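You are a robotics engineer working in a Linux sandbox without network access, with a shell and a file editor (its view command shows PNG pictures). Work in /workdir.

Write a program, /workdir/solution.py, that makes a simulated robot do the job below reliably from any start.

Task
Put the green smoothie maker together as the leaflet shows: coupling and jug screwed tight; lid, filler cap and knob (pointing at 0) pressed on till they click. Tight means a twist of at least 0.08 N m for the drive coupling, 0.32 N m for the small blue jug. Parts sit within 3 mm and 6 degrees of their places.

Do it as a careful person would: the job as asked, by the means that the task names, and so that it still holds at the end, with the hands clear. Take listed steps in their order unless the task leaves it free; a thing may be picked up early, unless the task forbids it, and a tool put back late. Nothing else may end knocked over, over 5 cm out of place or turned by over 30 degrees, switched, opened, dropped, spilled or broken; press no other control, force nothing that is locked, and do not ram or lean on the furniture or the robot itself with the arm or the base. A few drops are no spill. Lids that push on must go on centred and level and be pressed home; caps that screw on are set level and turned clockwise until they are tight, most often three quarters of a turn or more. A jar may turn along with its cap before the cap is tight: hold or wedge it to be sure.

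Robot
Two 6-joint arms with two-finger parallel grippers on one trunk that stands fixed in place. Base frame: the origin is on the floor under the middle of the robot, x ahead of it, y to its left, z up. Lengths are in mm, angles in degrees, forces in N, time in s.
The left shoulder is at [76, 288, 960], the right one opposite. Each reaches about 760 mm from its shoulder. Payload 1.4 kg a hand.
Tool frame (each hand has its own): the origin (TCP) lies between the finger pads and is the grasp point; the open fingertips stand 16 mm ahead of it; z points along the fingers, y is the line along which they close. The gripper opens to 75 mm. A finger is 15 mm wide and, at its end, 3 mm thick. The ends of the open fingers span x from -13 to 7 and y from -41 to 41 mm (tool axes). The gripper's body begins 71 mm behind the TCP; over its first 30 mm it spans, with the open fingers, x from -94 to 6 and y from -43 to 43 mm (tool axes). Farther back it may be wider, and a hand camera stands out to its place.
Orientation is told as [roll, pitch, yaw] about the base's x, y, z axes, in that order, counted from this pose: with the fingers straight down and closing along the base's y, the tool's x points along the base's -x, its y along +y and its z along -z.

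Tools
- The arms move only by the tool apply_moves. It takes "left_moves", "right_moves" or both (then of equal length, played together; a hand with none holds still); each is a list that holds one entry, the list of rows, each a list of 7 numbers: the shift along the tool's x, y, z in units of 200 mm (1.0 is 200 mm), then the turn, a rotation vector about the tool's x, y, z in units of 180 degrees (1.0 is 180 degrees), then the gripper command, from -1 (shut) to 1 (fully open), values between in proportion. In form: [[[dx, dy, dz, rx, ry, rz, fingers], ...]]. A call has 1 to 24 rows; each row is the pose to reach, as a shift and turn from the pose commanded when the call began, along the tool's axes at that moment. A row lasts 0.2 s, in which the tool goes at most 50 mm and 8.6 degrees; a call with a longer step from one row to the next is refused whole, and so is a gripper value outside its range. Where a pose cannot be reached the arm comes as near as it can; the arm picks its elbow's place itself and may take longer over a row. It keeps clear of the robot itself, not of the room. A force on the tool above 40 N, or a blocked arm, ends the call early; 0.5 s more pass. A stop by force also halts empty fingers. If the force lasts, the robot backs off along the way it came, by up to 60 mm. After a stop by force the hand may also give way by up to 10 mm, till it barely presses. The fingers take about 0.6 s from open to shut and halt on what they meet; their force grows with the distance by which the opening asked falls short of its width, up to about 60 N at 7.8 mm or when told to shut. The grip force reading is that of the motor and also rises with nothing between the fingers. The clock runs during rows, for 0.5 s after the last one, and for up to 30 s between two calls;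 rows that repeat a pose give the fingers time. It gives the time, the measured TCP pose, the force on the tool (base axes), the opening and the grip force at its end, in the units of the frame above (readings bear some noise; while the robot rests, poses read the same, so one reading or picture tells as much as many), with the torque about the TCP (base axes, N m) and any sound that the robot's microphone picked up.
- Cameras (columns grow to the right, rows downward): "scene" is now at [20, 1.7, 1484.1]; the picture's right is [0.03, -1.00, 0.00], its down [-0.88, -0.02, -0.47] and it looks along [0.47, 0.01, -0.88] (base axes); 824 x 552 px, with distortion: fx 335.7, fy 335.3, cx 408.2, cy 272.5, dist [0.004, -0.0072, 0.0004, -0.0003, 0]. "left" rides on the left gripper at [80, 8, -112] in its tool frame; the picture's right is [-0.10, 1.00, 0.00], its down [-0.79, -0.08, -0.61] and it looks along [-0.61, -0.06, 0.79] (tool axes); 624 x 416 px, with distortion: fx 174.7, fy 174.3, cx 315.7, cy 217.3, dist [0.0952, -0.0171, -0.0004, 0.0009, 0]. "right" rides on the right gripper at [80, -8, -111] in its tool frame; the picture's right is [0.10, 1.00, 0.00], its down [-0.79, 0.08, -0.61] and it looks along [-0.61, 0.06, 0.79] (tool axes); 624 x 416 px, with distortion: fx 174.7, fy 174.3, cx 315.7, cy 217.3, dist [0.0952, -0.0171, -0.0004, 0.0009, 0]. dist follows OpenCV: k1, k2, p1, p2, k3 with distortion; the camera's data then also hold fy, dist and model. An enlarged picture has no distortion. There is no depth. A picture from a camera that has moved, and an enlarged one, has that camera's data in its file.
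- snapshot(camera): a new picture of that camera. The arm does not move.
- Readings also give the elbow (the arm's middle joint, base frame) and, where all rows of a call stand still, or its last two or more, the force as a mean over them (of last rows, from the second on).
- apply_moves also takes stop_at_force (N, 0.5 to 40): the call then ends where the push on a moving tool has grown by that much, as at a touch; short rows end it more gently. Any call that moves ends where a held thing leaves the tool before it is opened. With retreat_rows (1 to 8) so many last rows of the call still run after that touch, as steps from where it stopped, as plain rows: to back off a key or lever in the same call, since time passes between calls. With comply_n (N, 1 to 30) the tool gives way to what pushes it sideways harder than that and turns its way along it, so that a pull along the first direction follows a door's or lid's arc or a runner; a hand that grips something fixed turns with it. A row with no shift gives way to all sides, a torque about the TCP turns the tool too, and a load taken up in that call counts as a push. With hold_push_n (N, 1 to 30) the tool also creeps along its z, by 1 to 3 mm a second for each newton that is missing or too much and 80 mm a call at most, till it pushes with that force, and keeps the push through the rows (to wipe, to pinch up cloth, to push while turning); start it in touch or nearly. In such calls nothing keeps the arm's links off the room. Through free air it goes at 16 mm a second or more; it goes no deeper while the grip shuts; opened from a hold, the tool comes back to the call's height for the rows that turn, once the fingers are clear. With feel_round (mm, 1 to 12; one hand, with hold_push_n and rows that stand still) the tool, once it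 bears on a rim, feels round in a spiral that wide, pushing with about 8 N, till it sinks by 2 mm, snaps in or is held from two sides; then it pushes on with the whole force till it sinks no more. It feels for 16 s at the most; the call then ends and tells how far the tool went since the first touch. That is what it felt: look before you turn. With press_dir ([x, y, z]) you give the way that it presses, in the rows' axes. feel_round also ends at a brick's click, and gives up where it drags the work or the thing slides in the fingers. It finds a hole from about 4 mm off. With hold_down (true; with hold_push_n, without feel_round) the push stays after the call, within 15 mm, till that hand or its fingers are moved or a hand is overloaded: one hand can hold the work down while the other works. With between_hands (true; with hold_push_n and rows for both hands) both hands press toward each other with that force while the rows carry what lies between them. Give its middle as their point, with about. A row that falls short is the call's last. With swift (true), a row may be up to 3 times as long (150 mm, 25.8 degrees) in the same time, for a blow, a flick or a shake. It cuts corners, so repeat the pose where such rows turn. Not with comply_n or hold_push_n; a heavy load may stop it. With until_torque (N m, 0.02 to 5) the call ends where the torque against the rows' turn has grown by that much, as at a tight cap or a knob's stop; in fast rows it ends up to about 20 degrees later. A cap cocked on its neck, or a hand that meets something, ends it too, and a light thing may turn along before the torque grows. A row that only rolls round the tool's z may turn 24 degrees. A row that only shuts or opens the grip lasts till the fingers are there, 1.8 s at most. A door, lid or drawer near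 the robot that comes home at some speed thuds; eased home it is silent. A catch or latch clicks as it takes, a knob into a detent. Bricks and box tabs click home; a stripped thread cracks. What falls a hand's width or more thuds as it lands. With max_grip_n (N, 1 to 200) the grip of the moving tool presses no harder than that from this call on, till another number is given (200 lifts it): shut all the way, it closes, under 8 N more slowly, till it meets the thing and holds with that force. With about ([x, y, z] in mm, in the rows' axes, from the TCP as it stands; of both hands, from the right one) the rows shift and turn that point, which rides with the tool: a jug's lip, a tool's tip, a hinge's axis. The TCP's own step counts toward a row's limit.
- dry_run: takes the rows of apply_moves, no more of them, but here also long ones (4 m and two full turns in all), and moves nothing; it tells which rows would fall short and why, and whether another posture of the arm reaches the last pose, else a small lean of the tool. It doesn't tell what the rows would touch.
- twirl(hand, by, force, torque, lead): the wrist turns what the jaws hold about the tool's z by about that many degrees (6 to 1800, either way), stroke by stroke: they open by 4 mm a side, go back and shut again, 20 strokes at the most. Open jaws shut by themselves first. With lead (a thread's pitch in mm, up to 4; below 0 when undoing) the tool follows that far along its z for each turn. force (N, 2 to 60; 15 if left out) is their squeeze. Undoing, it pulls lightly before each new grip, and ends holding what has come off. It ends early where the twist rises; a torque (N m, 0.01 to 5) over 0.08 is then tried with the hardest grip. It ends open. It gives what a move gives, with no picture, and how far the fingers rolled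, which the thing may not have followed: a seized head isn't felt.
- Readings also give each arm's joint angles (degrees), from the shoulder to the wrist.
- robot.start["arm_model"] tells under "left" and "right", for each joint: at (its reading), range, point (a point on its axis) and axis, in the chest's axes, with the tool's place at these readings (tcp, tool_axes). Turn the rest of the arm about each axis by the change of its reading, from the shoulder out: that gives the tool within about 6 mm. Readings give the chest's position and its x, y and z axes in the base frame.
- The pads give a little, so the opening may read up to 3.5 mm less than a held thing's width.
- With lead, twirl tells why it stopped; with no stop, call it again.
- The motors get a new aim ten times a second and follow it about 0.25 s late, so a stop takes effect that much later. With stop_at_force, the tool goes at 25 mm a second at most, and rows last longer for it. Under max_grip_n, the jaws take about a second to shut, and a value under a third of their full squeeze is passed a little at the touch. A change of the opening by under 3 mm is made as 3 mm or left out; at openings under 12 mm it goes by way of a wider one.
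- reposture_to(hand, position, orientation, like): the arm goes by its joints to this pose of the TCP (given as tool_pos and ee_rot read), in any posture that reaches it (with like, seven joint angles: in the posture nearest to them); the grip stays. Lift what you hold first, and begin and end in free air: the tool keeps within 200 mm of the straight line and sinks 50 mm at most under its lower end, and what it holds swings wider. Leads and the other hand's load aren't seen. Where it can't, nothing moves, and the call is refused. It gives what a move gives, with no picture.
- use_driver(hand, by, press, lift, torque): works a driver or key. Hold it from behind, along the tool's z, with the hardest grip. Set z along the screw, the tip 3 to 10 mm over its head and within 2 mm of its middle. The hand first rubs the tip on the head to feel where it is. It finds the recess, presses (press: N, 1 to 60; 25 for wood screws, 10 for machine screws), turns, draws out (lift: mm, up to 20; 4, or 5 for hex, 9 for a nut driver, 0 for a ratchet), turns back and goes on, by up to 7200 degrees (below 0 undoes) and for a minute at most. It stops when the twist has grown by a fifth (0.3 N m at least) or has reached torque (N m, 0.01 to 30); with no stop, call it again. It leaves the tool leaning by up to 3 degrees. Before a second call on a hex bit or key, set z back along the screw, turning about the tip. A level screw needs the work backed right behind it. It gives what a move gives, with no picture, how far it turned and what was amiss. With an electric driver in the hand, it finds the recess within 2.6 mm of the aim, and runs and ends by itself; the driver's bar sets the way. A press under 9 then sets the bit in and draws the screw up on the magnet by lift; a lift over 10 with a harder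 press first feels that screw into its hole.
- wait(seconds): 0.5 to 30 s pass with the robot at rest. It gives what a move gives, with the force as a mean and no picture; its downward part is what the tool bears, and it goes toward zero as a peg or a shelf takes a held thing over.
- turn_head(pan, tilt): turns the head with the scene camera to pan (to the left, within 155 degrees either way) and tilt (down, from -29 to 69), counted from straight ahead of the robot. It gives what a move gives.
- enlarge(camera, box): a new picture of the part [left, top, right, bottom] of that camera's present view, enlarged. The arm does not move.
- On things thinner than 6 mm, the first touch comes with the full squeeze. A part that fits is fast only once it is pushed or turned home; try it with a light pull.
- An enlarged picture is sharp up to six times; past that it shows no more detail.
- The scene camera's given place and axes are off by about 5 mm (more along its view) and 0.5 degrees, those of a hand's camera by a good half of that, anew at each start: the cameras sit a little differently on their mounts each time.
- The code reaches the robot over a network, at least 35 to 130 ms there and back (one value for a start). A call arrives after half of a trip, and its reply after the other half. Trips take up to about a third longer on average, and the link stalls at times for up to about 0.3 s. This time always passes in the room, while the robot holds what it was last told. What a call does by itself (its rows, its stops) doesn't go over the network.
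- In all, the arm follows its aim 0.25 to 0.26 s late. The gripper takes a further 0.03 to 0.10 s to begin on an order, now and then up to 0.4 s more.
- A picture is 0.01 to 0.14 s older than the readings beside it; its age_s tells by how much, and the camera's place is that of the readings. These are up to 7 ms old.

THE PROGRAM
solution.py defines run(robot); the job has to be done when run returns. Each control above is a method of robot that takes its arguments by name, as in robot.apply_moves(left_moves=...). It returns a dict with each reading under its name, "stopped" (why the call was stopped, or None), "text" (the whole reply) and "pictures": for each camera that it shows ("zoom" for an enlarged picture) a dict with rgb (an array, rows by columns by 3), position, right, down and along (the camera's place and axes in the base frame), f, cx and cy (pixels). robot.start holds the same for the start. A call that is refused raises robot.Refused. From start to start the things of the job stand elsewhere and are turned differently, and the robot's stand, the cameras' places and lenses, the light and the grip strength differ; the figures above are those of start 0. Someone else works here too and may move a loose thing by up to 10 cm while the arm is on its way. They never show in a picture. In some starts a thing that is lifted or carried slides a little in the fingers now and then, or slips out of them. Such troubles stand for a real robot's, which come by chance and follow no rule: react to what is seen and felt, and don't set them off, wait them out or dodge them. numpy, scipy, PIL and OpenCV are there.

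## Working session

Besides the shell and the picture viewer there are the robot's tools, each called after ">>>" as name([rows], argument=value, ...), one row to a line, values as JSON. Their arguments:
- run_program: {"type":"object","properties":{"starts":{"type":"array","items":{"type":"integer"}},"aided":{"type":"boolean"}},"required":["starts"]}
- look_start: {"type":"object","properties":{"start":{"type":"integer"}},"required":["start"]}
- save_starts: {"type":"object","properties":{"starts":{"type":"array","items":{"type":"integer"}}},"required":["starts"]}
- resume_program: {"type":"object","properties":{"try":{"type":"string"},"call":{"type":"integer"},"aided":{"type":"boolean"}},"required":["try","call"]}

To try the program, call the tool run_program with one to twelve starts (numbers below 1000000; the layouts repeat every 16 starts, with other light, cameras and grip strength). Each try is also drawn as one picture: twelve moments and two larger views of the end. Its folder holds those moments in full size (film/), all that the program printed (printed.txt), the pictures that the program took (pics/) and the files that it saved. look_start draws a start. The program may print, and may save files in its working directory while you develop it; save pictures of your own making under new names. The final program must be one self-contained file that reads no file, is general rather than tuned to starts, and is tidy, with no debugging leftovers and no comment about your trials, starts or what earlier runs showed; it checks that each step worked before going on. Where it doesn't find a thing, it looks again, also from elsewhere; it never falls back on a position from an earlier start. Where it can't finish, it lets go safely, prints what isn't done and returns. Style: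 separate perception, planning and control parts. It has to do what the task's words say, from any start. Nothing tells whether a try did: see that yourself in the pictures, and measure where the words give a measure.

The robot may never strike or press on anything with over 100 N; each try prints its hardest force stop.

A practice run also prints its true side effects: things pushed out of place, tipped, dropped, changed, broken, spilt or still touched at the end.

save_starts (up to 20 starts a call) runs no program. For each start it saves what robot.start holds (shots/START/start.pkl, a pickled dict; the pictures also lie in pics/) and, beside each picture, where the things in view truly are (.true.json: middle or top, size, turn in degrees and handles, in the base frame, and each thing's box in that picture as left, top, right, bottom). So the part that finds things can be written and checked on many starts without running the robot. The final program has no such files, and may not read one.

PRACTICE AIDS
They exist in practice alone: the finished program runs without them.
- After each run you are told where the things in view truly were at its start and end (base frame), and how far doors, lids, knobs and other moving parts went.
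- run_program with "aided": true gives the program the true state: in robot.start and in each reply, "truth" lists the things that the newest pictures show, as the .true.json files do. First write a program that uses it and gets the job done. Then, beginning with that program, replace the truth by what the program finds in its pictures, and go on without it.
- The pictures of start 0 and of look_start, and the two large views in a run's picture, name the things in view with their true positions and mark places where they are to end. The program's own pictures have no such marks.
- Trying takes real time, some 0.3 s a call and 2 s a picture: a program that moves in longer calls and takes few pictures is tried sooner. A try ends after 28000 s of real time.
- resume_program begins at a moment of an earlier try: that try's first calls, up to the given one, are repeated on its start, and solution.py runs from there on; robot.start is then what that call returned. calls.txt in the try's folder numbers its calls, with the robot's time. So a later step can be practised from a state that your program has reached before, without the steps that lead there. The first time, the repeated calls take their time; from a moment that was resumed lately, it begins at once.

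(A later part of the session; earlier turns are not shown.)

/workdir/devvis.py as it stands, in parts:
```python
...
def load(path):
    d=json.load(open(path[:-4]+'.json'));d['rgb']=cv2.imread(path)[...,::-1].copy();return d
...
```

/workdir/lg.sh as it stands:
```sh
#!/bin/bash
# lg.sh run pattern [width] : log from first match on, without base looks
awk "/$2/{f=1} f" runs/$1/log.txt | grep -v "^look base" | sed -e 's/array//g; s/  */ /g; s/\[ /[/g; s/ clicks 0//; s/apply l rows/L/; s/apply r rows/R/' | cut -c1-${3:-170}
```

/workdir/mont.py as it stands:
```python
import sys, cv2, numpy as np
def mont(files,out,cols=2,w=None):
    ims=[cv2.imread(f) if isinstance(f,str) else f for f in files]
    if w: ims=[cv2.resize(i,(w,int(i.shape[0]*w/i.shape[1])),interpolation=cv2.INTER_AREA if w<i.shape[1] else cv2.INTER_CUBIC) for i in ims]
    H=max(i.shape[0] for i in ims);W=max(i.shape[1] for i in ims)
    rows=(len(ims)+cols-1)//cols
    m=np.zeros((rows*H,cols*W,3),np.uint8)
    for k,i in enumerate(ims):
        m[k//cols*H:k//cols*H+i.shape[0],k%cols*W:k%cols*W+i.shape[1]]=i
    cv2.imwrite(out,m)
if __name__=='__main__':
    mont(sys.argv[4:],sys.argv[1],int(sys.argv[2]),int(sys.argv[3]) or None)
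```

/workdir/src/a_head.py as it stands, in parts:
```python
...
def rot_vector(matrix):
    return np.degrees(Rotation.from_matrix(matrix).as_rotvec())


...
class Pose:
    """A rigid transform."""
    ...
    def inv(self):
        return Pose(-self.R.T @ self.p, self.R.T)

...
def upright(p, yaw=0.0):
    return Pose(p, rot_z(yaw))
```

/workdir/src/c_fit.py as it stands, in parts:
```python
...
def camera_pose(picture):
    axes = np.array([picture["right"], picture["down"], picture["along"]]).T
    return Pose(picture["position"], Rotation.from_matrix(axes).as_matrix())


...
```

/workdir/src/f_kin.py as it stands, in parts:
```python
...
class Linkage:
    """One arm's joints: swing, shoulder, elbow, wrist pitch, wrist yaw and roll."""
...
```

>>> run_program(starts=[10,5,6,8,7,14,4,12,11,13], aided=true)

```text
start 10: the program ran to its end; ended at 86 s after 71 calls; force stops 0; side effects: none; picture: runs/015_start10/film.png
truly, at the start (base frame, mm): green motor base middle [505.0, -4.0, 792.0], turned -85.0 degrees; jug foot middle [559.0, 310.0, 760.0], turned -172.0 degrees; sealing ring middle [528.0, 180.0, 754.0], turned -90.0 degrees; speed knob middle [421.0, 314.0, 753.0], turned -131.0 degrees; drive coupling middle [433.0, 180.0, 750.0], turned -90.0 degrees; small blue jug middle [568.0, -336.0, 819.0], turned 93.0 degrees; small black lid middle [472.0, -205.0, 759.0], turned -87.0 degrees; yellow filler cap middle [454.0, -369.0, 758.0], turned -87.0 degrees; baking tray middle [488.0, 240.0, 746.0], turned -90.0 degrees; baking tray middle [520.0, -281.0, 746.0], turned -87.0 degrees
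truly, at the end (base frame, mm): green motor base middle [478.0, -4.0, 792.0], turned -83.0 degrees; jug foot middle [559.0, 310.0, 760.0], turned -172.0 degrees; sealing ring middle [528.0, 180.0, 754.0], turned -90.0 degrees; speed knob middle [420.0, -11.0, 783.0], turned -84.0 degrees; drive coupling middle [433.0, 180.0, 750.0], turned -90.0 degrees; small blue jug middle [568.0, -336.0, 819.0], turned 93.0 degrees; small black lid middle [472.0, -205.0, 759.0], turned -87.0 degrees; yellow filler cap middle [454.0, -369.0, 758.0], turned -87.0 degrees; baking tray middle [488.0, 240.0, 746.0], turned -90.0 degrees; baking tray middle [520.0, -281.0, 746.0], turned -87.0 degrees; leaflet middle [754.0, 261.0, 873.0], turned -83.0 degrees
inserted True

start 5: the program ran to its end; ended at 96 s after 87 calls; force stops 0; side effects: none; picture: runs/015_start5/film.png
truly, at the start (base frame, mm): green motor base middle [481.0, -99.0, 792.0], turned -88.0 degrees; jug foot middle [617.0, 226.0, 760.0], turned 60.0 degrees; sealing ring middle [578.0, 80.0, 754.0], turned -90.0 degrees; speed knob middle [512.0, 155.0, 753.0], turned 109.0 degrees; drive coupling middle [483.0, 80.0, 750.0], turned -90.0 degrees; small blue jug middle [564.0, -461.0, 819.0], turned 92.0 degrees; small black lid middle [470.0, -330.0, 759.0], turned -88.0 degrees; yellow filler cap middle [450.0, -494.0, 758.0], turned -88.0 degrees; baking tray middle [517.0, -406.0, 746.0], turned -88.0 degrees
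truly, at the end (base frame, mm): green motor base middle [470.0, -101.0, 792.0], turned -75.0 degrees; jug foot middle [617.0, 226.0, 760.0], turned 60.0 degrees; sealing ring middle [578.0, 80.0, 754.0], turned -90.0 degrees; speed knob middle [514.0, 151.0, 753.0], turned 110.0 degrees; drive coupling middle [483.0, 80.0, 750.0], turned -90.0 degrees; small blue jug middle [564.0, -461.0, 819.0], turned 92.0 degrees; small black lid middle [470.0, -330.0, 759.0], turned -88.0 degrees; yellow filler cap middle [450.0, -494.0, 758.0], turned -88.0 degrees; baking tray middle [538.0, 140.0, 746.0], turned -90.0 degrees; baking tray middle [517.0, -406.0, 746.0], turned -88.0 degrees
inserted True

start 6: the program ran to its end; ended at 81 s after 70 calls; force stops 0; side effects: none; picture: runs/015_start6/film.png
truly, at the start (base frame, mm): green motor base middle [512.0, -16.0, 792.0], turned -74.0 degrees; jug foot middle [569.0, 348.0, 760.0], turned 132.0 degrees; sealing ring middle [528.0, 180.0, 754.0], turned -90.0 degrees; speed knob middle [423.0, 336.0, 753.0], turned 1.0 degrees; drive coupling middle [433.0, 180.0, 750.0], turned -90.0 degrees; small blue jug middle [498.0, -355.0, 819.0], turned 90.0 degrees; small black lid middle [408.0, -221.0, 759.0], turned -90.0 degrees; yellow filler cap middle [383.0, -384.0, 758.0], turned -90.0 degrees; baking tray middle [488.0, 240.0, 746.0], turned -90.0 degrees; baking tray middle [453.0, -299.0, 746.0], turned -90.0 degrees
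truly, at the end (base frame, mm): green motor base middle [469.0, -10.0, 792.0], turned -69.0 degrees; jug foot middle [569.0, 348.0, 760.0], turned 132.0 degrees; sealing ring middle [528.0, 180.0, 754.0], turned -90.0 degrees; speed knob middle [414.0, -31.0, 783.0], turned -74.0 degrees; drive coupling middle [433.0, 180.0, 750.0], turned -90.0 degrees; small blue jug middle [498.0, -355.0, 819.0], turned 90.0 degrees; small black lid middle [408.0, -221.0, 759.0], turned -90.0 degrees; yellow filler cap middle [383.0, -384.0, 758.0], turned -90.0 degrees; baking tray middle [453.0, -299.0, 746.0], turned -90.0 degrees; baking tray middle [488.0, 240.0, 746.0], turned -90.0 degrees; leaflet middle [793.0, 206.0, 873.0], turned -86.0 degrees
inserted True

start 8: the program ran to its end; ended at 85 s after 78 calls; force stops 0; side effects: none; picture: runs/015_start8/film.png
truly, at the start (base frame, mm): green motor base middle [542.0, 43.0, 792.0], turned -83.0 degrees; jug foot middle [578.0, 350.0, 760.0], turned -70.0 degrees; sealing ring middle [578.0, 230.0, 754.0], turned -90.0 degrees; speed knob middle [489.0, 318.0, 753.0], turned 73.0 degrees; drive coupling middle [483.0, 230.0, 750.0], turned -90.0 degrees; small blue jug middle [612.0, -314.0, 819.0], turned 82.0 degrees; small black lid middle [542.0, -168.0, 759.0], turned -98.0 degrees; yellow filler cap middle [494.0, -326.0, 758.0], turned -98.0 degrees; baking tray middle [575.0, -252.0, 746.0], turned -98.0 degrees; baking tray middle [538.0, 290.0, 746.0], turned -90.0 degrees
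truly, at the end (base frame, mm): green motor base middle [486.0, 50.0, 792.0], turned -77.0 degrees; jug foot middle [578.0, 350.0, 760.0], turned -70.0 degrees; speed knob middle [429.0, 37.0, 783.0], turned -77.0 degrees; small blue jug middle [612.0, -314.0, 819.0], turned 82.0 degrees; small black lid middle [542.0, -168.0, 759.0], turned -98.0 degrees; yellow filler cap middle [494.0, -326.0, 758.0], turned -98.0 degrees; baking tray middle [538.0, 290.0, 746.0], turned -90.0 degrees; baking tray middle [575.0, -252.0, 746.0], turned -98.0 degrees
inserted True

start 7: the program ran to its end; ended at 221 s after 169 calls; force stops 0; side effects: none; picture: runs/015_start7/film.png
truly, at the start (base frame, mm): green motor base middle [528.0, -18.0, 792.0], turned -97.0 degrees; jug foot middle [542.0, 311.0, 760.0], turned 28.0 degrees; sealing ring middle [574.0, 174.0, 754.0], turned -88.0 degrees; speed knob middle [438.0, 225.0, 753.0], turned 137.0 degrees; drive coupling middle [479.0, 171.0, 750.0], turned -88.0 degrees; small blue jug middle [570.0, -326.0, 819.0], turned 91.0 degrees; small black lid middle [477.0, -194.0, 759.0], turned -89.0 degrees; yellow filler cap middle [455.0, -357.0, 758.0], turned -89.0 degrees; baking tray middle [533.0, 232.0, 746.0], turned -88.0 degrees; baking tray middle [524.0, -271.0, 746.0], turned -89.0 degrees
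truly, at the end (base frame, mm): green motor base middle [486.0, -7.0, 792.0], turned -88.0 degrees; jug foot middle [542.0, 311.0, 760.0], turned 28.0 degrees; sealing ring middle [574.0, 174.0, 754.0], turned -88.0 degrees; speed knob middle [438.0, 225.0, 753.0], turned 137.0 degrees; drive coupling middle [522.0, -6.0, 838.0], turned -60.0 degrees; small blue jug middle [570.0, -326.0, 819.0], turned 91.0 degrees; small black lid middle [477.0, -194.0, 759.0], turned -89.0 degrees; yellow filler cap middle [455.0, -357.0, 758.0], turned -89.0 degrees; baking tray middle [533.0, 232.0, 746.0], turned -88.0 degrees; baking tray middle [524.0, -271.0, 746.0], turned -89.0 degrees; leaflet middle [864.0, 118.0, 873.0], turned -100.0 degrees
inserted True

start 14: the program ran to its end; ended at 80 s after 61 calls; force stops 0; side effects: none; picture: runs/015_start14/film.png
truly, at the start (base frame, mm): green motor base middle [514.0, 22.0, 792.0], turned -86.0 degrees; jug foot middle [422.0, 321.0, 760.0], turned 85.0 degrees; sealing ring middle [513.0, 228.0, 754.0], turned -86.0 degrees; speed knob middle [637.0, 252.0, 749.0], turned 167.0 degrees; drive coupling middle [418.0, 222.0, 750.0], turned -86.0 degrees; small blue jug middle [553.0, -298.0, 819.0], turned 105.0 degrees; small black lid middle [431.0, -191.0, 759.0], turned -75.0 degrees; yellow filler cap middle [449.0, -355.0, 758.0], turned -75.0 degrees; baking tray middle [469.0, 286.0, 746.0], turned -86.0 degrees; baking tray middle [495.0, -255.0, 746.0], turned -75.0 degrees
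truly, at the end (base frame, mm): green motor base middle [556.0, -11.0, 792.0], turned -91.0 degrees; jug foot middle [422.0, 321.0, 760.0], turned 85.0 degrees; sealing ring middle [513.0, 228.0, 754.0], turned -86.0 degrees; speed knob middle [637.0, 252.0, 749.0], turned 167.0 degrees; drive coupling middle [444.0, 45.0, 746.0], turned -78.0 degrees; small blue jug middle [553.0, -298.0, 819.0], turned 105.0 degrees; small black lid middle [431.0, -191.0, 759.0], turned -75.0 degrees; yellow filler cap middle [449.0, -355.0, 758.0], turned -75.0 degrees; baking tray middle [469.0, 286.0, 746.0], turned -86.0 degrees; baking tray middle [495.0, -255.0, 746.0], turned -75.0 degrees; leaflet middle [784.0, 144.0, 873.0], turned -86.0 degrees
inserted True

start 4: the program ran to its end; ended at 91 s after 66 calls; force stops 0; side effects: none; picture: runs/015_start4/film.png
truly, at the start (base frame, mm): green motor base middle [499.0, -116.0, 792.0], turned -96.0 degrees; jug foot middle [518.0, 157.0, 760.0], turned 171.0 degrees; sealing ring middle [546.0, 71.0, 754.0], turned -88.0 degrees; speed knob middle [444.0, 247.0, 753.0], turned -107.0 degrees; drive coupling middle [451.0, 67.0, 750.0], turned -88.0 degrees; small blue jug middle [601.0, -466.0, 819.0], turned 95.0 degrees; small black lid middle [499.0, -340.0, 759.0], turned -85.0 degrees; yellow filler cap middle [489.0, -505.0, 758.0], turned -85.0 degrees; baking tray middle [504.0, 129.0, 746.0], turned -88.0 degrees; baking tray middle [551.0, -414.0, 746.0], turned -85.0 degrees
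truly, at the end (base frame, mm): green motor base middle [456.0, -114.0, 792.0], turned -93.0 degrees; jug foot middle [518.0, 157.0, 760.0], turned 171.0 degrees; sealing ring middle [546.0, 71.0, 754.0], turned -88.0 degrees; speed knob middle [444.0, 247.0, 753.0], turned -107.0 degrees; drive coupling middle [459.0, 56.0, 750.0], turned -106.0 degrees; small blue jug middle [601.0, -466.0, 819.0], turned 95.0 degrees; small black lid middle [499.0, -340.0, 759.0], turned -85.0 degrees; yellow filler cap middle [489.0, -505.0, 758.0], turned -85.0 degrees; baking tray middle [504.0, 129.0, 746.0], turned -88.0 degrees; baking tray middle [551.0, -414.0, 746.0], turned -85.0 degrees; leaflet middle [811.0, 183.0, 873.0], turned -70.0 degrees
inserted True

start 12: the program ran to its end; ended at 70 s after 58 calls; force stops 0; side effects: none; picture: runs/015_start12/film.png
truly, at the start (base frame, mm): green motor base middle [524.0, 15.0, 792.0], turned -92.0 degrees; jug foot middle [542.0, 353.0, 760.0], turned -120.0 degrees; sealing ring middle [525.0, 216.0, 754.0], turned -83.0 degrees; speed knob middle [421.0, 276.0, 753.0], turned 172.0 degrees; drive coupling middle [431.0, 204.0, 750.0], turned -83.0 degrees; small blue jug middle [561.0, -284.0, 819.0], turned 98.0 degrees; small black lid middle [453.0, -163.0, 759.0], turned -82.0 degrees; yellow filler cap middle [451.0, -328.0, 758.0], turned -82.0 degrees; baking tray middle [509.0, -234.0, 746.0], turned -82.0 degrees; baking tray middle [478.0, 270.0, 746.0], turned -83.0 degrees
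truly, at the end (base frame, mm): green motor base middle [480.0, 14.0, 792.0], turned -93.0 degrees; jug foot middle [515.0, 13.0, 848.0], turned -93.0 degrees; sealing ring middle [525.0, 216.0, 754.0], turned -83.0 degrees; speed knob middle [421.0, 276.0, 753.0], turned 172.0 degrees; drive coupling middle [431.0, 204.0, 750.0], turned -83.0 degrees; small blue jug middle [561.0, -284.0, 819.0], turned 98.0 degrees; small black lid middle [453.0, -163.0, 759.0], turned -82.0 degrees; yellow filler cap middle [451.0, -328.0, 758.0], turned -82.0 degrees; baking tray middle [478.0, 270.0, 746.0], turned -83.0 degrees; baking tray middle [509.0, -234.0, 746.0], turned -82.0 degrees; leaflet middle [782.0, 263.0, 873.0], turned -79.0 degrees
inserted True

start 11: the program ran to its end; ended at 75 s after 58 calls; force stops 0; side effects: none; picture: runs/015_start11/film.png
truly, at the start (base frame, mm): green motor base middle [492.0, -121.0, 792.0], turned -82.0 degrees; jug foot middle [568.0, 185.0, 760.0], turned 5.0 degrees; sealing ring middle [560.0, 82.0, 754.0], turned -88.0 degrees; speed knob middle [431.0, 264.0, 753.0], turned 93.0 degrees; drive coupling middle [465.0, 79.0, 750.0], turned -88.0 degrees; small blue jug middle [552.0, -441.0, 819.0], turned 83.0 degrees; small black lid middle [478.0, -297.0, 759.0], turned -97.0 degrees; yellow filler cap middle [434.0, -456.0, 758.0], turned -97.0 degrees; baking tray middle [514.0, -380.0, 746.0], turned -97.0 degrees; baking tray middle [518.0, 141.0, 746.0], turned -88.0 degrees
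truly, at the end (base frame, mm): green motor base middle [481.0, -115.0, 792.0], turned -76.0 degrees; jug foot middle [516.0, -106.0, 848.0], turned -76.0 degrees; sealing ring middle [560.0, 82.0, 754.0], turned -88.0 degrees; speed knob middle [431.0, 264.0, 753.0], turned 93.0 degrees; drive coupling middle [465.0, 79.0, 750.0], turned -88.0 degrees; small blue jug middle [552.0, -441.0, 819.0], turned 83.0 degrees; small black lid middle [478.0, -297.0, 759.0], turned -97.0 degrees; yellow filler cap middle [434.0, -456.0, 758.0], turned -97.0 degrees; baking tray middle [518.0, 141.0, 746.0], turned -88.0 degrees; baking tray middle [514.0, -380.0, 746.0], turned -97.0 degrees; leaflet middle [841.0, 97.0, 873.0], turned -74.0 degrees
inserted True

start 13: the program ran to its end; ended at 77 s after 61 calls; force stops 0; side effects: none; picture: runs/015_start13/film.png
truly, at the start (base frame, mm): green motor base middle [584.0, 47.0, 792.0], turned -86.0 degrees; jug foot middle [568.0, 349.0, 760.0], turned -73.0 degrees; sealing ring middle [562.0, 229.0, 754.0], turned -93.0 degrees; speed knob middle [432.0, 347.0, 753.0], turned 133.0 degrees; drive coupling middle [467.0, 234.0, 750.0], turned -93.0 degrees; small blue jug middle [609.0, -277.0, 819.0], turned 86.0 degrees; small black lid middle [528.0, -137.0, 759.0], turned -94.0 degrees; yellow filler cap middle [493.0, -298.0, 758.0], turned -94.0 degrees; baking tray middle [568.0, -217.0, 746.0], turned -94.0 degrees; baking tray middle [525.0, 291.0, 746.0], turned -93.0 degrees
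truly, at the end (base frame, mm): green motor base middle [451.0, 50.0, 792.0], turned -83.0 degrees; jug foot middle [486.0, 56.0, 848.0], turned -82.0 degrees; sealing ring middle [562.0, 229.0, 754.0], turned -93.0 degrees; speed knob middle [432.0, 347.0, 753.0], turned 133.0 degrees; drive coupling middle [467.0, 234.0, 750.0], turned -93.0 degrees; small blue jug middle [609.0, -277.0, 819.0], turned 86.0 degrees; small black lid middle [528.0, -137.0, 759.0], turned -94.0 degrees; yellow filler cap middle [493.0, -298.0, 758.0], turned -94.0 degrees; baking tray middle [525.0, 291.0, 746.0], turned -93.0 degrees; baking tray middle [568.0, -217.0, 746.0], turned -94.0 degrees; leaflet middle [817.0, 290.0, 873.0], turned -85.0 degrees
inserted True
```

```bash
cd /workdir; ./lg.sh 015_start10 "^plan knob" 210; echo; ./lg.sh 015_start5 "^plan knob" 170 | head -30
```

```text
plan knob 1.5741339893718627 20 0 -40 8.102632558341497
 #29 t49.6 L 16 p[423.5 310.7 803.9] F[1.2 0.4 0.5] T[0.03, 0.03, 0.05] w48.2/0 
look knob [414.9 319.3 743. ] yaw 51.1 tilt 0.4 q 0.92 132 true knob [421. 314. 744.] yaw 49.0 tilt 0
 #31 t50.6 L 1 p[415.4 316.7 787.4] F[-0.2 -1.2 0.6] T[0.01, 0.04, 0.01] w48.2/0 
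look knob [414.8 319.5 743. ] yaw 50.8 tilt 0.9 q 0.91 134 true knob [421. 314. 744.] yaw 49.0 tilt 0
 #33 t52.0 L 3 p[415.4 317.7 767. ] F[-0.3 -0.1 0.5] T[0.01, 0.01, -0.03] w48.2/0 
 #34 t52.8 L 1 p[416.3 315.2 767.9] F[0. 1. 0.3] T[0.0, 0.03, -0.02] w48.2/0 
reach knob [-1. 0.2 -0.6]
 #35 t54.3 apply {'max_grip_n': 200} l rows 1 p[417.7 314.9 768.1] F[0. 0.5 0.2] T[0.01, -0.01, 0.02] w30.8/58 
look knob [415. 319.1 743.7] yaw 46.7 tilt 1.5 q 0.92 132 true knob [421. 314. 744.] yaw 49.0 tilt 0
 #37 t55.5 L 2 p[418.6 314.6 788.8] F[-0.6 -0.2 -0.3] T[-0.03, 0.0, 0.02] w30.8/58 
held knob [415.8 317.5 764.5] yaw 49.2 tilt 2.4 q 0.90 shift [-0.3 0.3 0.3] [0.9 0.3 2.7] true knob [422. 314. 765.] yaw 48.0 tilt 0
 #39 t61.1 L 24 p[432.3 47.5 865.8] F[-1.6 2.4 -0.1] T[-0.03, 0.02, -0.02] w30.8/58 
 #40 t63.1 L 7 p[416.1 -17. 833.4] F[-1. 0.7 1.1] T[0.01, 0.0, -0.01] w30.8/58 
held knob [415.9 -8. 809. ] yaw 96.8 tilt 0.2 q 0.95 shift [-0.1 -0. 0.1] [-0.2 -0.1 -0.2] true knob [422. -11. 807.] yaw 96.0 tilt 2
 #43 t64.8 L 3 p[413.2 -17.6 817.4] F[-0.8 0.3 0. ] T[0.0, -0.01, -0.03] w30.8/58 
gauge knob est [-0.4 0. 17. ] yaw 0.1 tilt 0.4 | true (([-0.9, 0.1, 16.5]), '.] yaw 96.0 tilt 1') lag [-0.1 0.7 0.6 -0.7 0.3 -0.1]
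 #45 t66.2 L 3 p[416.1 -17.8 812.2] F[-1.6 1.3 0.7] T[0.03, 0.01, -0.02] w30.8/58 
gauge knob est [1.9 -0.9 11.8] yaw -0.0 tilt 0.8 | true (([1.1, -0.9, 11.5]), '.] yaw 96.0 tilt 2') lag [0. 0.8 -0.4 -0.2 0.1 0.2]
 #47 t67.6 L 3 p[414.1 -17.1 809.8] F[-1.4 2.3 0.7] T[-0.01, -0.01, -0.04] w30.8/58 
gauge knob est [-0.1 -0.1 9.2] yaw 0.4 tilt 0.5 | true (([-0.9, 0.1, 9.5]), '.] yaw 97.0 tilt 1') lag [-0. 0.6 -0.2 -0.3 -0.4 0. ]
 #49 t69.0 L 3 p[414.1 -17.8 808.2] F[-0.9 1.4 1.9] T[0.01, 0.02, -0.01] w30.8/58 
gauge knob est [-0.2 -0.8 8. ] yaw -0.2 tilt 0.4 | true (([-0.9, -0.9, 8.5]), '.] yaw 96.0 tilt 1') lag [0. 1.1 -0.2 -0.5 -0.2 0.5]
 #51 t72.2 L 12 p[415.3 -16.3 804.9] F[1.1 0. 0.1] T[0.02, 0.05, 0.0] w30.8/58 
spiral 0 [1.2 0.9 0. 2.5]
gauge knob est [0.6 0.4 4.3] yaw 2.1 tilt 0.4 | true (([0.1, 0.1, 4.5]), '.] yaw 98.0 tilt 1') lag [-0.1 0.8 -0.1 0.5 0.4 0.2]
 #53 t73.3 L 1 p[415.9 -15. 801.2] F[1.7 -2. 4. ] T[0.02, 0.06, 0.01] w30.8/58 
gauge knob est [0.7 0.4 0.6] yaw 0.4 tilt 0.3 | true (([0.1, 0.1, 0.5]), '.] yaw 97.0 tilt 1') lag [0.3 0.2 1. 1.2 -0.8 0.7]
 #55 t74.5 L 2 p[415.3 -15.4 799.9] F[0.4 -0.7 8.2] T[0.01, 0.01, 0.05] w30.8/58 
gauge knob est [0.7 0.4 0.5] yaw 0.3 tilt 0.3 | true (([0.1, 0.1, 0.5]), '.] yaw 97.0 tilt 1') lag [0.3 1.8 2. 1.6 -0.9 0.7]
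 #57 t75.7 L 2 p[414.9 -14.6 798.7] F[-0.7 -1.1 11. ] T[0.0, 0.04, 0.0] w30.8/58 
gauge knob est [0.7 0.4 0.3] yaw 0.2 tilt 0.3 | true (([0.1, 0.1, 0.5]), '.] yaw 96.0 tilt 1') lag [0.2 3.3 2.4 3. -1. 0.6]
 #59 t77.0 L 2 p[413.1 -15.7 797.1] F[-0.3 0.1 16.3] T[0.0, -0.02, 0.01] w30.8/58 
gauge knob est [0.7 0.5 0.1] yaw -0.1 tilt 0.2 | true (([0.1, 0.1, 0.5]), '.] yaw 96.0 tilt 1') lag [0. 5.8 2.5 4. -1.1 0.5]
 #61 t78.1 L 2 p[410.4 -14.1 793.9] F[1. -2.2 20.4] T[0.23, 0.15, -0.05] w30.8/58 heard: snap
gauge knob est [0.9 0.2 -0.6] yaw -0.0 tilt 0.1 | true (([0.1, 0.1, -0.5]), '.] yaw 96.0 tilt 1') lag [-0.1 7. 3.7 4.6 -1.3 -0.1]
 #63 t79.4 L 2 p[409.4 -14.4 792.6] F[0.4 -1. 26.7] T[-0.01, 0.06, 0.04] w30.8/58 
gauge knob est [0.9 0.1 -0.7] yaw -0.0 tilt 0.2 | true (([0.1, 0.1, -0.5]), '.] yaw 96.0 tilt 1') lag [-0.3 8.6 5. 5.4 -1.5 -0.1]
 #65 t80.6 L 2 p[407.1 -13. 787.1] F[2.1 -1.8 29. ] T[0.17, 0.1, -0.03] w30.8/58 
gauge knob est [0.9 0.1 -0.7] yaw 0.1 tilt 0.4 | true (([0.1, 0.1, -0.5]), '.] yaw 96.0 tilt 1') lag [-0.1 10. 5.3 7.3 -1.8 0. ]
held knob [405.6 -3.3 762.9] yaw 96.9 tilt 2.9 q 0.98 shift [-0.1 0. 0.1] [0.3 0.6 0.3] true knob [420. -11. 774.] yaw 96.0 tilt 1
pressed knob est [0.9 0.2 -0.6] yaw 0.3 tilt 0.3 | true (([0.1, 0.1, -0.5]), '.] yaw 96.0 tilt 1') lag [-0.1 10. 5.3 7.3 -1.8 0. ]
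 #68 t83.3 L 8 p[414.4 -17.1 799.2] F[1.5 -0.7 5.6] T[-0.18, 0.07, 0.05] w30.8/58 
 #69 t84.3 L 1 p[410.5 -14. 795.5] F[-0.8 -0.1 1. ] T[-0.01, 0.01, -0.02] w47.8/0 
 #70 t85.7 L 3 p[408.2 -12. 821.3] F[0.1 -0.1 -1.3] T[0.02, -0.03, 0.0] w47.8/0 
look knob [414.4 -7.9 776.8] yaw 98.1 tilt 2.4 q 0.95 131 true knob [420. -11. 774.] yaw 96.0 tilt 0

plan knob 0.566475770282228 -5 0 40 203.19549055693557
 #30 t49.9 L 24 p[509.8 168.6 794.1] F[-3.5 0. 1.4] T[0.05, -0.04, -0.01] w47.9/0 
 #31 t50.6 L 1 p[510.1 168.5 793.8] F[0.2 -0.3 0.5] T[0.04, -0.02, -0.02] w47.9/0 
look knob [531.7 146.4 744.3] yaw -75.2 tilt 0.4 q 0.52 120 true knob [512. 155. 744.] yaw -71.0 tilt 0
 #33 t51.5 L 1 p[505.3 169. 779.3] F[-3.4 0.3 2.8] T[0.0, -0.04, -0.02] w47.9/0 
look knob [514. 145. 741.6] yaw -68.8 tilt 0.0 q 0.19 130 true knob [512. 155. 744.] yaw -71.0 tilt 0
 #35 t53.1 L 4 p[504.5 168.5 778.7] F[-2.4 1.3 8. ] T[-0.13, -0.22, 0.05] w47.9/0 
 #36 t53.9 L 1 p[503.2 168.3 778.2] F[-3. 2.4 12.1] T[-0.21, -0.23, 0.05] w47.7/0 
 #37 t54.6 L 1 p[504.6 167.9 778.4] F[-3.6 4.1 11. ] T[-0.14, -0.28, 0.01] w47.7/0 
 #38 t55.4 L 1 p[504.3 167.7 779.5] F[0.2 2.8 14.9] T[-0.2, -0.36, 0.0] w47.7/0 
reach knob [-3. 1.7 24.2]
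 #39 t56.5 apply {'max_grip_n': 200} l rows 1 p[508.9 159.1 777.7] F[0.3 1.6 12.4] T[0.0, -0.05, -0.02] w0.0/46 
look knob [510.1 142.6 740. ] yaw -66.0 tilt 0.0 q 0.17 111 true knob [515. 151. 744.] yaw -70.0 tilt 0
 #41 t57.9 L 3 p[510.1 157.7 797.1] F[2.1 -0.4 -0.4] T[0.02, 0.02, -0.03] w0.0/46 
 #43 t58.7 L 1 p[510.1 157.5 797. ] F[4.1 -0.9 -1.4] T[0.02, 0.0, -0.01] w0.0/46 
held knob [518.1 160.1 767.5] yaw -82.8 tilt 0.3 q 0.08 shift [3.6 7.3 4.5] [-0. -0. -12.] true knob [514. 151. 744.] yaw -70.0 tilt 0
 #45 t64.5 L 24 p[466.2 51.8 904.8] F[-1.5 1.1 -0.2] T[-0.06, 0.01, 0.03] w0.0/46 
 #46 t69.6 L 23 p[400.7 -71.5 826.4] F[-2.5 2.6 0.3] T[0.0, 0.01, -0.02] w0.0/46 
 #48 t70.5 L 1 p[402.6 -74. 829.6] F[-1.4 2.2 -0.2] T[0.0, 0.03, 0.0] w0.0/46 
held knob [406.4 -90.1 788.9] yaw 77.0 tilt 3.3 q 0.36 shift [7.8 -0.8 -5.2] [0.7 -0.7 -15.1] true knob [514. 151. 744.] yaw -70.0 tilt 0
 #51 t72.0 L 2 p[407.8 -77.5 823.5] F[-1.1 1.5 0.6] T[0.02, 0.05, -0.04] w0.0/46 
gauge knob est [-2.2 2. 16.8] yaw 0.1 tilt 0.5 | true (([100.5, 267.1, -30.5]), '] yaw -70.0 tilt 0') lag [0.1 0.9 0.1 -0.6 0.4 -0.2]
 #53 t73.4 L 3 p[410.8 -81.8 821.3] F[-1. 0.8 0.9] T[0.03, 0.01, 0.04] w0.0/46 
gauge knob est [1.9 -2.6 15.4] yaw -0.2 tilt 0.6 | true (([100.5, 267.1, -30.5]), '] yaw -70.0 tilt 0') lag [-0. 1.3 -0.4 -0.1 0.4 0.1]
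 #55 t74.7 L 3 p[409.5 -79.6 816.2] F[-0.8 -0.1 0.3] T[0.02, 0.02, -0.01] w0.0/46 
gauge knob est [0.3 -0.4 9.9] yaw 0.2 tilt 0.3 | true (([100.5, 267.1, -30.5]), '] yaw -70.0 tilt 0') lag [0.1 1. 0. -0.2 0.1 -0.2]
 #57 t76.0 L 3 p[408.2 -77.8 813. ] F[-0.9 2. -0.3] T[-0.02, -0.02, 0.01] w0.0/46 
 #59 t76.9 L 1 p[408.2 -77.8 812.9] F[-0.7 0.7 0.9] T[0.01, 0.04, 0.03] w0.0/46 
 #61 t77.7 L 1 p[408.2 -77.8 812.9] F[-0.8 1.1 0.2] T[-0.02, 0.01, 0.02] w0.0/46 
 #63 t78.5 L 1 p[408.2 -77.8 812.9] F[-0.4 1.2 0.8] T[-0.05, 0.04, -0.02] w0.0/46 
```

```bash
cd /workdir; grep -v "^  #" runs/015_start5/log.txt | head -22 | cut -c1-200; ls runs/015_start5/dbg | grep jpg | head -12; python3 mont.py /tmp/m.png 3 520 runs/015_start5/dbg/00[1-9]*.jpg runs/015_start5/dbg/01[0-2]*.jpg
```

```text
look base [522.6 -74.5 728.8] yaw -178.6 tilt 5.2 q 0.95 604 true base [516.5 -97.8 740. ] yaw -178.0 tilt 0
cal [-0.2 -1.2  1.7 -4.3 -2.2 -1.6 -0.2 -1.3 -1.2 -0.2 -0.  -0.1] [ 526.1 -104.8  740. ] yaw -178.9 tilt 0.0
look base [518.2 -98.4 728. ] yaw -179.3 tilt 3.3 q 0.95 676 true base [516.5 -97.8 740. ] yaw -178.0 tilt 0
cal [-0.3 -5.8  9.2 -7.9 -2.3 -1.8  0.  -3.9 -5.7 -0.6  0.  -0. ] [513.2 -94.5 740. ] yaw -179.0 tilt 0.0
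look base [ 529.  -108.6  754.8] yaw -175.0 tilt 4.9 q 0.54 130 true base [516.5 -97.8 740. ] yaw -178.0 tilt 0
cal [-0.3 -5.8  9.2 -7.9 -2.3 -1.8  0.  -3.9 -5.7 -0.6  0.  -0. ] [513.2 -94.5 740. ] yaw -179.0 tilt 0.0
look base [ 528.7 -114.1  750.2] yaw -178.8 tilt 2.9 q 0.66 338 true base [516.5 -97.8 740. ] yaw -178.0 tilt 0
cal [-0.3 -5.8  9.2 -7.9 -2.3 -1.8  0.  -3.9 -5.7 -0.6  0.  -0. ] [ 528.7 -114.1  750.2] yaw -178.8 tilt 2.9
look base [ 525.9 -111.6  736.2] yaw -177.8 tilt 5.4 q 0.65 335 true base [516.5 -97.8 740. ] yaw -178.0 tilt 0
cal [-0.3 -5.8  9.2 -7.9 -2.3 -1.8  0.  -3.9 -5.7 -0.6  0.  -0. ] [ 525.9 -111.6  736.2] yaw -177.8 tilt 5.4
look base [ 525.3 -125.4  740. ] yaw -174.8 tilt 4.7 q 0.41 506 true base [516.5 -97.8 740. ] yaw -178.0 tilt 0
look base [ 522.7 -118.9  744.6] yaw -175.9 tilt 3.9 q 0.46 457 true base [516.5 -97.8 740. ] yaw -178.0 tilt 0
reach base [ 1.6 -2.9  9.2]
look base [ 507.  -109.6  739.2] yaw -172.9 tilt 4.4 q 0.52 512 true base [504.3 -91.8 740. ] yaw -165.0 tilt 0
plan knob 0.566475770282228 -5 0 40 203.19549055693557
look knob [531.7 146.4 744.3] yaw -75.2 tilt 0.4 q 0.52 120 true knob [512. 155. 744.] yaw -71.0 tilt 0
look knob [514.  145.  741.6] yaw -68.8 tilt 0.0 q 0.19 130 true knob [512. 155. 744.] yaw -71.0 tilt 0
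reach knob [-3.   1.7 24.2]
look knob [510.1 142.6 740. ] yaw -66.0 tilt 0.0 q 0.17 111 true knob [515. 151. 744.] yaw -70.0 tilt 0
held knob [518.1 160.1 767.5] yaw -82.8 tilt 0.3 q 0.08 shift [3.6 7.3 4.5] [ -0.  -0. -12.] true knob [514. 151. 744.] yaw -70.0 tilt 0
look base [ 502.7 -108.4  734.7] yaw -167.7 tilt 4.4 q 0.46 447 true base [504.3 -91.8 740. ] yaw -165.0 tilt 0
held knob [406.4 -90.1 788.9] yaw 77.0 tilt 3.3 q 0.36 shift [ 7.8 -0.8 -5.2] [  0.7  -0.7 -15.1] true knob [514. 151. 744.] yaw -70.0 tilt 0
001_base.jpg
002_base.jpg
003_base.jpg
004_base.jpg
005_base.jpg
006_base.jpg
007_base.jpg
008_base.jpg
009_knob.jpg
010_knob.jpg
011_knob.jpg
012_held-knob.jpg
```

```bash
cd /workdir; python3 mont.py /tmp/m.png 3 600 runs/015_start5/dbg/00[1-6]*.jpg; head -12 runs/015_start5/log.txt | cut -c1-220
```

```text
  #1 t1.0 apply  r rows 2 p[ 230.7 -430.3 1001.6] F[ 1.3 -1.2  0.8] T[-0.04, -0.02, 0.01] w75.0/0 
  #2 t2.0 apply  l rows 2 p[ 229.8  431.5 1002.2] F[1.6 0.4 0.3] T[-0.02, -0.01, 0.04] w75.0/0 
  #3 t3.1 turn_ {'pan': 0, 'tilt': 57} 
  #5 t8.6 apply  l rows 24 p[465.3 -35.4 941.4] F[-1.9  2.4  0.1] T[0.03, 0.02, -0.05] w75.0/0 
  #6 t9.6 apply  l rows 2 p[460.  -54.6 939.4] F[-1.4  0.8 -0.1] T[0.01, 0.01, -0.04] w75.0/0 
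look base [522.6 -74.5 728.8] yaw -178.6 tilt 5.2 q 0.95 604 true base [516.5 -97.8 740. ] yaw -178.0 tilt 0
cal [-0.2 -1.2  1.7 -4.3 -2.2 -1.6 -0.2 -1.3 -1.2 -0.2 -0.  -0.1] [ 526.1 -104.8  740. ] yaw -178.9 tilt 0.0
  #8 t13.5 apply  l rows 13 p[419.    1.6 894.2] F[ 4.4 -2.1 -1.3] T[-0.03, 0.06, -0.01] w75.0/0 
look base [518.2 -98.4 728. ] yaw -179.3 tilt 3.3 q 0.95 676 true base [516.5 -97.8 740. ] yaw -178.0 tilt 0
cal [-0.3 -5.8  9.2 -7.9 -2.3 -1.8  0.  -3.9 -5.7 -0.6  0.  -0. ] [513.2 -94.5 740. ] yaw -179.0 tilt 0.0
  #10 t17.4 apply  l rows 12 p[399.3  -3.6 793.7] F[0.4 0.8 0.4] T[-0.03, 0.01, -0.02] w75.0/0 
look base [ 529.  -108.6  754.8] yaw -175.0 tilt 4.9 q 0.54 130 true base [516.5 -97.8 740. ] yaw -178.0 tilt 0
```

View /tmp/m.png

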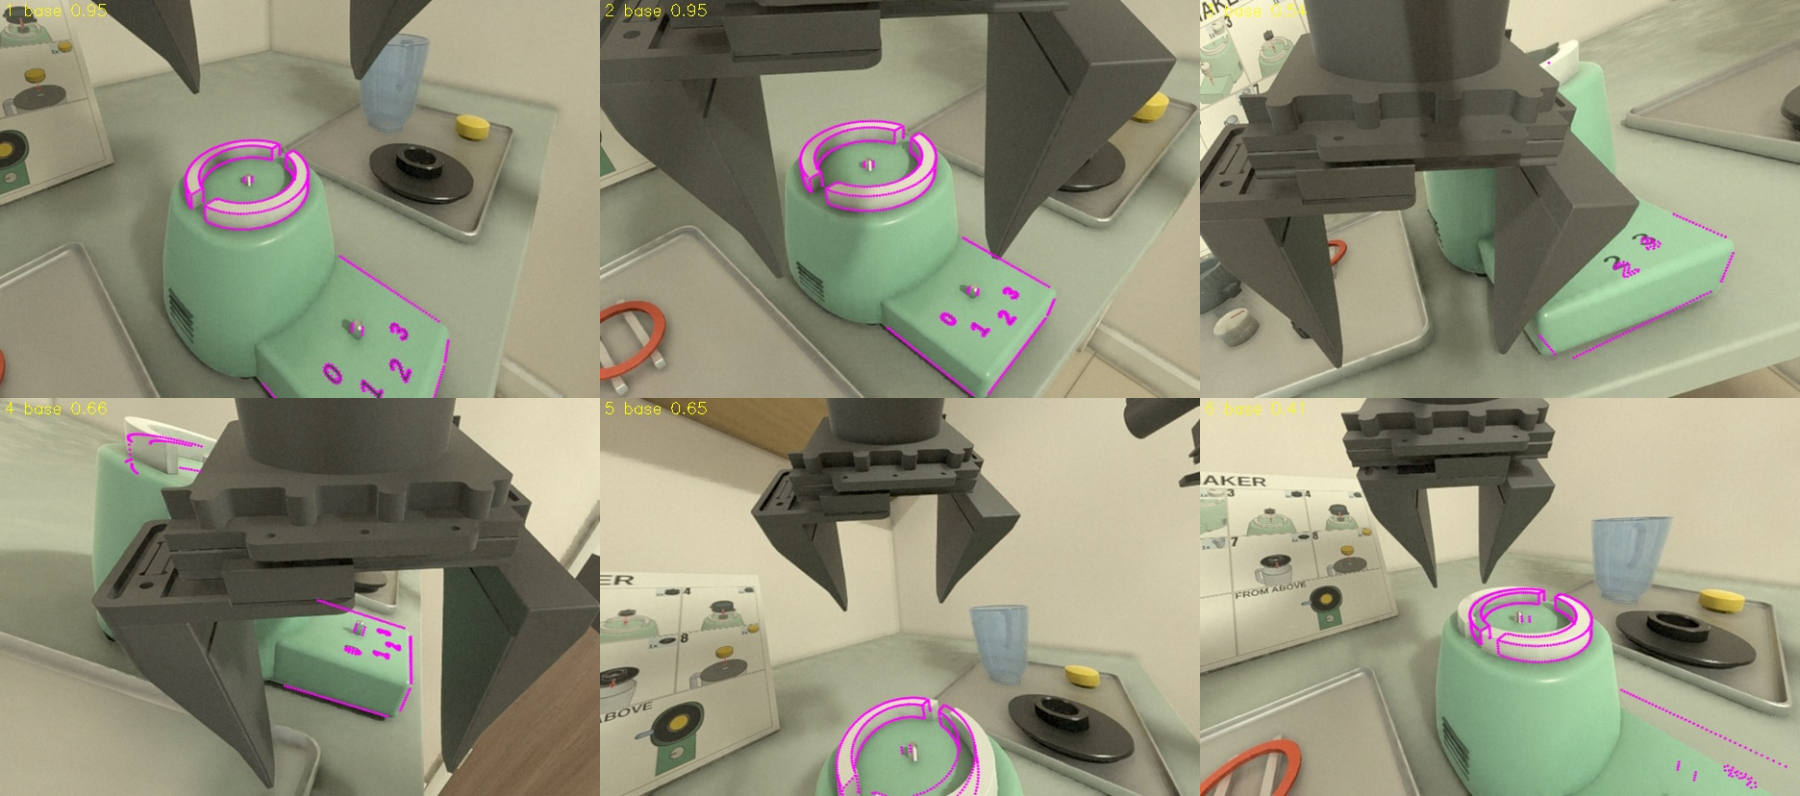

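```bash
cd /workdir; cat dv.py | head -40; ls runs/015_start5/pics | head -8; cat runs/015_start5/pics/007*.json | head -c 900; head -9 runs/015_start5/calls.txt | cut -c1-200
```

```text
import os
for f in ('a_head','b_models','b_parts','c_fit','d_calib','e_survey','f_kin','g_plan','h_control'):
    if os.path.exists(f'/workdir/src/{f}.py'): exec(open(f'/workdir/src/{f}.py').read())
_s=open('/workdir/devvis.py').read().split('\n',1)[1]
exec(_s)
000_left.json
000_left.png
000_right.json
000_right.png
000_scene.json
000_scene.png
004_scene.json
004_scene.png
1 1.0 s apply_moves
2 2.0 s apply_moves
3 3.1 s turn_head
4 3.2 s snapshot
5 8.6 s apply_moves
6 9.6 s apply_moves
7 9.6 s enlarge
8 13.5 s apply_moves
9 13.6 s enlargecat: 'runs/015_start5/pics/007*.json': No such file or directory
```

```bash
cd /workdir; grep -n "^def " devvis.py; ls runs/015_start5/pics | sed -n 9,16p; cat > t17.py <<'EOF'
from dv import *
import pickle,json,glob
np.set_printoptions(precision=1,suppress=True,linewidth=200)
T=upright([516.5,-97.8,740],-178)
js=sorted(glob.glob('runs/015_start5/pics/*zoom*.json'))
L=Linkage(1)
d0=json.load(open('runs/015_start5/pics/000_left.json'))
for k,j in enumerate(js[:2]):
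    d=json.load(open(j)); cam=camera_pose(d)
    pk=pickle.load(open(f'runs/015_start5/dbg/00{k+1}_base.pkl','rb'))
    c=Pose(*pk['cam']); f=Pose(*pk['items'][0][1:])
    seen=c.inv@f; tc=T@seen.inv
    print(j, 'read',cam.p,'true-read',tc.p-cam.p,rot_vector(tc.R@cam.R.T),'cal-read',c.p-cam.p,rot_vector(c.R@cam.R.T), d.get('age_s'))
EOF
python3 t17.py
```

```text
6:def load(path):
8:def draw(view,items,flip=False,gamma=0.7,others=(),crop=None):
19:def true_pose(tr,n):
27:def score(v,sh,pose,others=()):
31:def tune(fn,free,data,rounds=(1,.5,.25),**fixed):
54:def rectify(v,pose,o,ex,ey,ur,vr,s=8,grid=10,gamma=.7):
67:def loadpk(path):
008_zoom.json
008_zoom.png
010_zoom.json
010_zoom.png
013_zoom.json
013_zoom.png
016_zoom.json
016_zoom.png
runs/015_start5/pics/008_zoom.json read [369.4  38.1 985. ] true-read [-13.3  -2.9  -3.5] [-5.  -1.4  0.7] cal-read [0.2 0.2 0. ] [-0.  0.  0.] 0.039
runs/015_start5/pics/010_zoom.json read [ 359.    61.4 1002.2] true-read [-17.5  -1.7  -6.7] [-6.7 -3.8  2.3] cal-read [-1.7 -9.4 -5.5] [-4.4 -1.5  1.1] 0.018
```

```bash
cd /workdir; for s in 10 6 8 7 14 4 12 11 13; do echo == $s; grep -v "^  #" runs/015_start$s/log.txt | head -10 | sed -e 's/  */ /g; s/\[ /[/g' | awk '/^look/{printf "%s %s %s %s %s %s %s q%s | ", $3,$4,$5,$6,$7,$8,$9,$11} /^cal/{c=$0} END{print ""; print c}' ; done; sed -n 5,9p runs/015_start5/calls.txt; grep -n "#1[0-9] " runs/015_start5/log.txt | cut -c1-150
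```

```text
== 10
[533.8 -14.6 748.6] yaw -173.0 tilt 4.2 q0.96 | [540. 4.8 738.8] yaw -174.3 tilt 0.3 q0.95 | [536.2 0.6 739.3] yaw -176.0 tilt 0.5 q0.96 | [537.7 3.3 740.4] yaw -176.1 tilt 0.2 q0.98 | [536.4 2.1 740.7] yaw -175.5 tilt 0.5 q0.96 | 
cal [-0.5 0.8 -0.3 1.2 2.2 3.8 -0.8 0. 0.5 -0.3 0. 0.2] [535.3 2.6 740. ] yaw -175.7 tilt 0.0
== 6
[545.2 -5.3 734.6] yaw -164.7 tilt 2.3 q0.96 | [549.6 -10.2 739.7] yaw -165.6 tilt 0.5 q0.95 | [555.8 -6.8 742.8] yaw -164.9 tilt 0.3 q0.97 | [553.9 -12. 740.7] yaw -164.8 tilt 0.3 q0.96 | [554.6 -10.3 739.9] yaw -164.5 tilt 0.4 q0.94 | 
cal [-0.8 0.4 -0. -2.3 1.4 -0.1 -0.3 0.3 -5.8 0.1 0.1 0.1] [554.2 -9.7 740. ] yaw -164.8 tilt 0.0
== 8
[579.5 31.6 745.8] yaw -174.0 tilt 2.5 q0.96 | [571. 48. 738.8] yaw -173.3 tilt 0.4 q0.97 | [573.4 49.3 740.3] yaw -172.7 tilt 0.5 q0.96 | [571.5 49.8 740.6] yaw -173.0 tilt 0.4 q0.97 | [571.8 49.2 741.4] yaw -172.8 tilt 0.5 q0.95 | 
cal [0.1 0.3 0.2 2. 1.4 -0.1 1.9 2.8 -2.7 -0.3 0.2 0. ] [569.2 50.5 740. ] yaw -172.9 tilt 0.0
== 7
[561.1 -28.2 744.6] yaw 174.2 tilt 2.1 q0.95 | [560.8 -17.4 740.6] yaw 173.6 tilt 0.1 q0.96 | [556.9 -22.2 740.7] yaw 172.4 tilt 0.3 q0.98 | [561. -19.3 741.2] yaw 172.9 tilt 0.3 q0.92 | [562.3 -20.4 740.1] yaw 172.8 tilt 0.5 q0.96 | 
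cal [-0.1 0. 0.5 0.4 0.7 1.8 -0.8 2.5 4.1 0.2 -0.1 0.1] [561.4 -21.1 740. ] yaw 172.9 tilt 0.0
== 14
[542.6 19.7 742. ] yaw -172.8 tilt qq | [549.9 28.7 739.7] yaw -174.6 tilt 0.5 q0.96 | [550. 22.8 740.6] yaw -175.9 tilt 0.6 q0.96 | [570.2 24.4 761.8] yaw 172.1 tilt 4.0 q0.36 | [552.4 10.1 751.2] yaw 160.2 tilt 3.5 q0.52 | 
cal [-0.5 0.6 -0.2 -0.3 0.8 3.7 0.3 0.9 0.7 -0.2 0.2 0.2] [549.3 24.9 740. ] yaw -175.9 tilt 0.0
== 4
[524.7 -104.2 727.6] yaw 173.9 tilt 3.6 q0.94 | [535. -125. 742.4] yaw 172.9 tilt 0.8 q0.77 | [542.9 -127.8 740.3] yaw 173.9 tilt 0.2 q0.96 | [544.8 -126.9 741.4] yaw 173.9 tilt 0.4 q0.71 | [545.2 -129.1 739.7] yaw 174.3 tilt 0.6 q0.95 | 
cal [-0.8 0.2 -0.2 -3.6 1. -0.5 1.1 2.2 1.5 -0.1 -0. -0.1] [545.2 -127. 740. ] yaw 173.9 tilt 0.0
== 12
[570.1 -5.1 754.3] yaw 178.0 tilt 4.4 q0.92 | [551.8 16.1 738.4] yaw 178.4 tilt 0.2 q0.95 | [550.1 16.7 741. ] yaw 178.7 tilt qq | [551.5 16.6 740.8] yaw 178.6 tilt 0.4 q0.96 | [551.4 16. 741.8] yaw 179.4 tilt 0.4 q0.93 | 
cal [0.6 1.1 -0.4 4.1 0.8 0. -1.5 3.2 -3. -0.4 0. 0.1] [548.6 17.8 740. ] yaw 178.8 tilt 0.0
== 11
[530.4 -125. 741.2] yaw -171.9 tilt 1.0 q0.97 | [526.1 -115.7 737.5] yaw -172.1 tilt 0.4 q0.69 | [529.2 -114.2 739.4] yaw -172.1 tilt 0.5 q0.86 | [524.7 -117.2 739.7] yaw -172.6 tilt 0.2 q0.70 | [528.9 -117.8 741.4] yaw -172.0 tilt 0.3 q0.94 | 
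cal [-0. -0.5 1.3 -0.4 0.9 0.6 -0.5 0.6 -4.2 -0. -0.2 -0.1] [527.2 -116. 740. ] yaw -172.2 tilt 0.0
== 13
[609.4 60.2 724.9] yaw -176.3 tilt 3.8 q0.94 | [622.6 46.8 738.3] yaw -176.7 tilt 1.7 q0.85 | [631.2 43.2 744.6] yaw -176.3 tilt 0.1 q0.79 | [643.3 44.6 747.7] yaw -175.6 tilt 1.4 q0.79 | [640.8 45.5 739.7] yaw -176.1 tilt 0.8 q0.93 | 
cal [-0.4 0.4 -1. -3.3 1.2 -0.3 0.5 1.3 2. -0.3 -0.4 -0.4] [640.2 45.8 740. ] yaw -176.2 tilt 0.0
5 8.6 s apply_moves
6 9.6 s apply_moves
7 9.6 s enlarge
8 13.5 s apply_moves
9 13.6 s enlarge
11:  #10 t17.4 apply  l rows 12 p[399.3  -3.6 793.7] F[0.4 0.8 0.4] T[-0.03, 0.01, -0.02] w75.0/0 
14:  #12 t23.8 apply  l rows 22 p[419.5  22.1 783.2] F[-0.8  1.1  0. ] T[0.01, -0.02, 0.02] w75.0/0 
17:  #14 t29.7 apply  l rows 20 p[ 545.8 -105.7  924.4] F[0.7 0.  0.6] T[-0.01, 0.05, -0.01] w75.0/0 
20:  #16 t32.9 apply  l rows 6 p[548.6 -54.7 869.6] F[-1.6  0.8 -0.3] T[0.01, 0.03, -0.02] w32.3/0 
22:  #18 t34.1 apply  l rows 1 p[549.4 -55.1 849.1] F[ 1.6 -0.5  0.6] T[0.01, 0.04, -0.04] w32.3/0 
```

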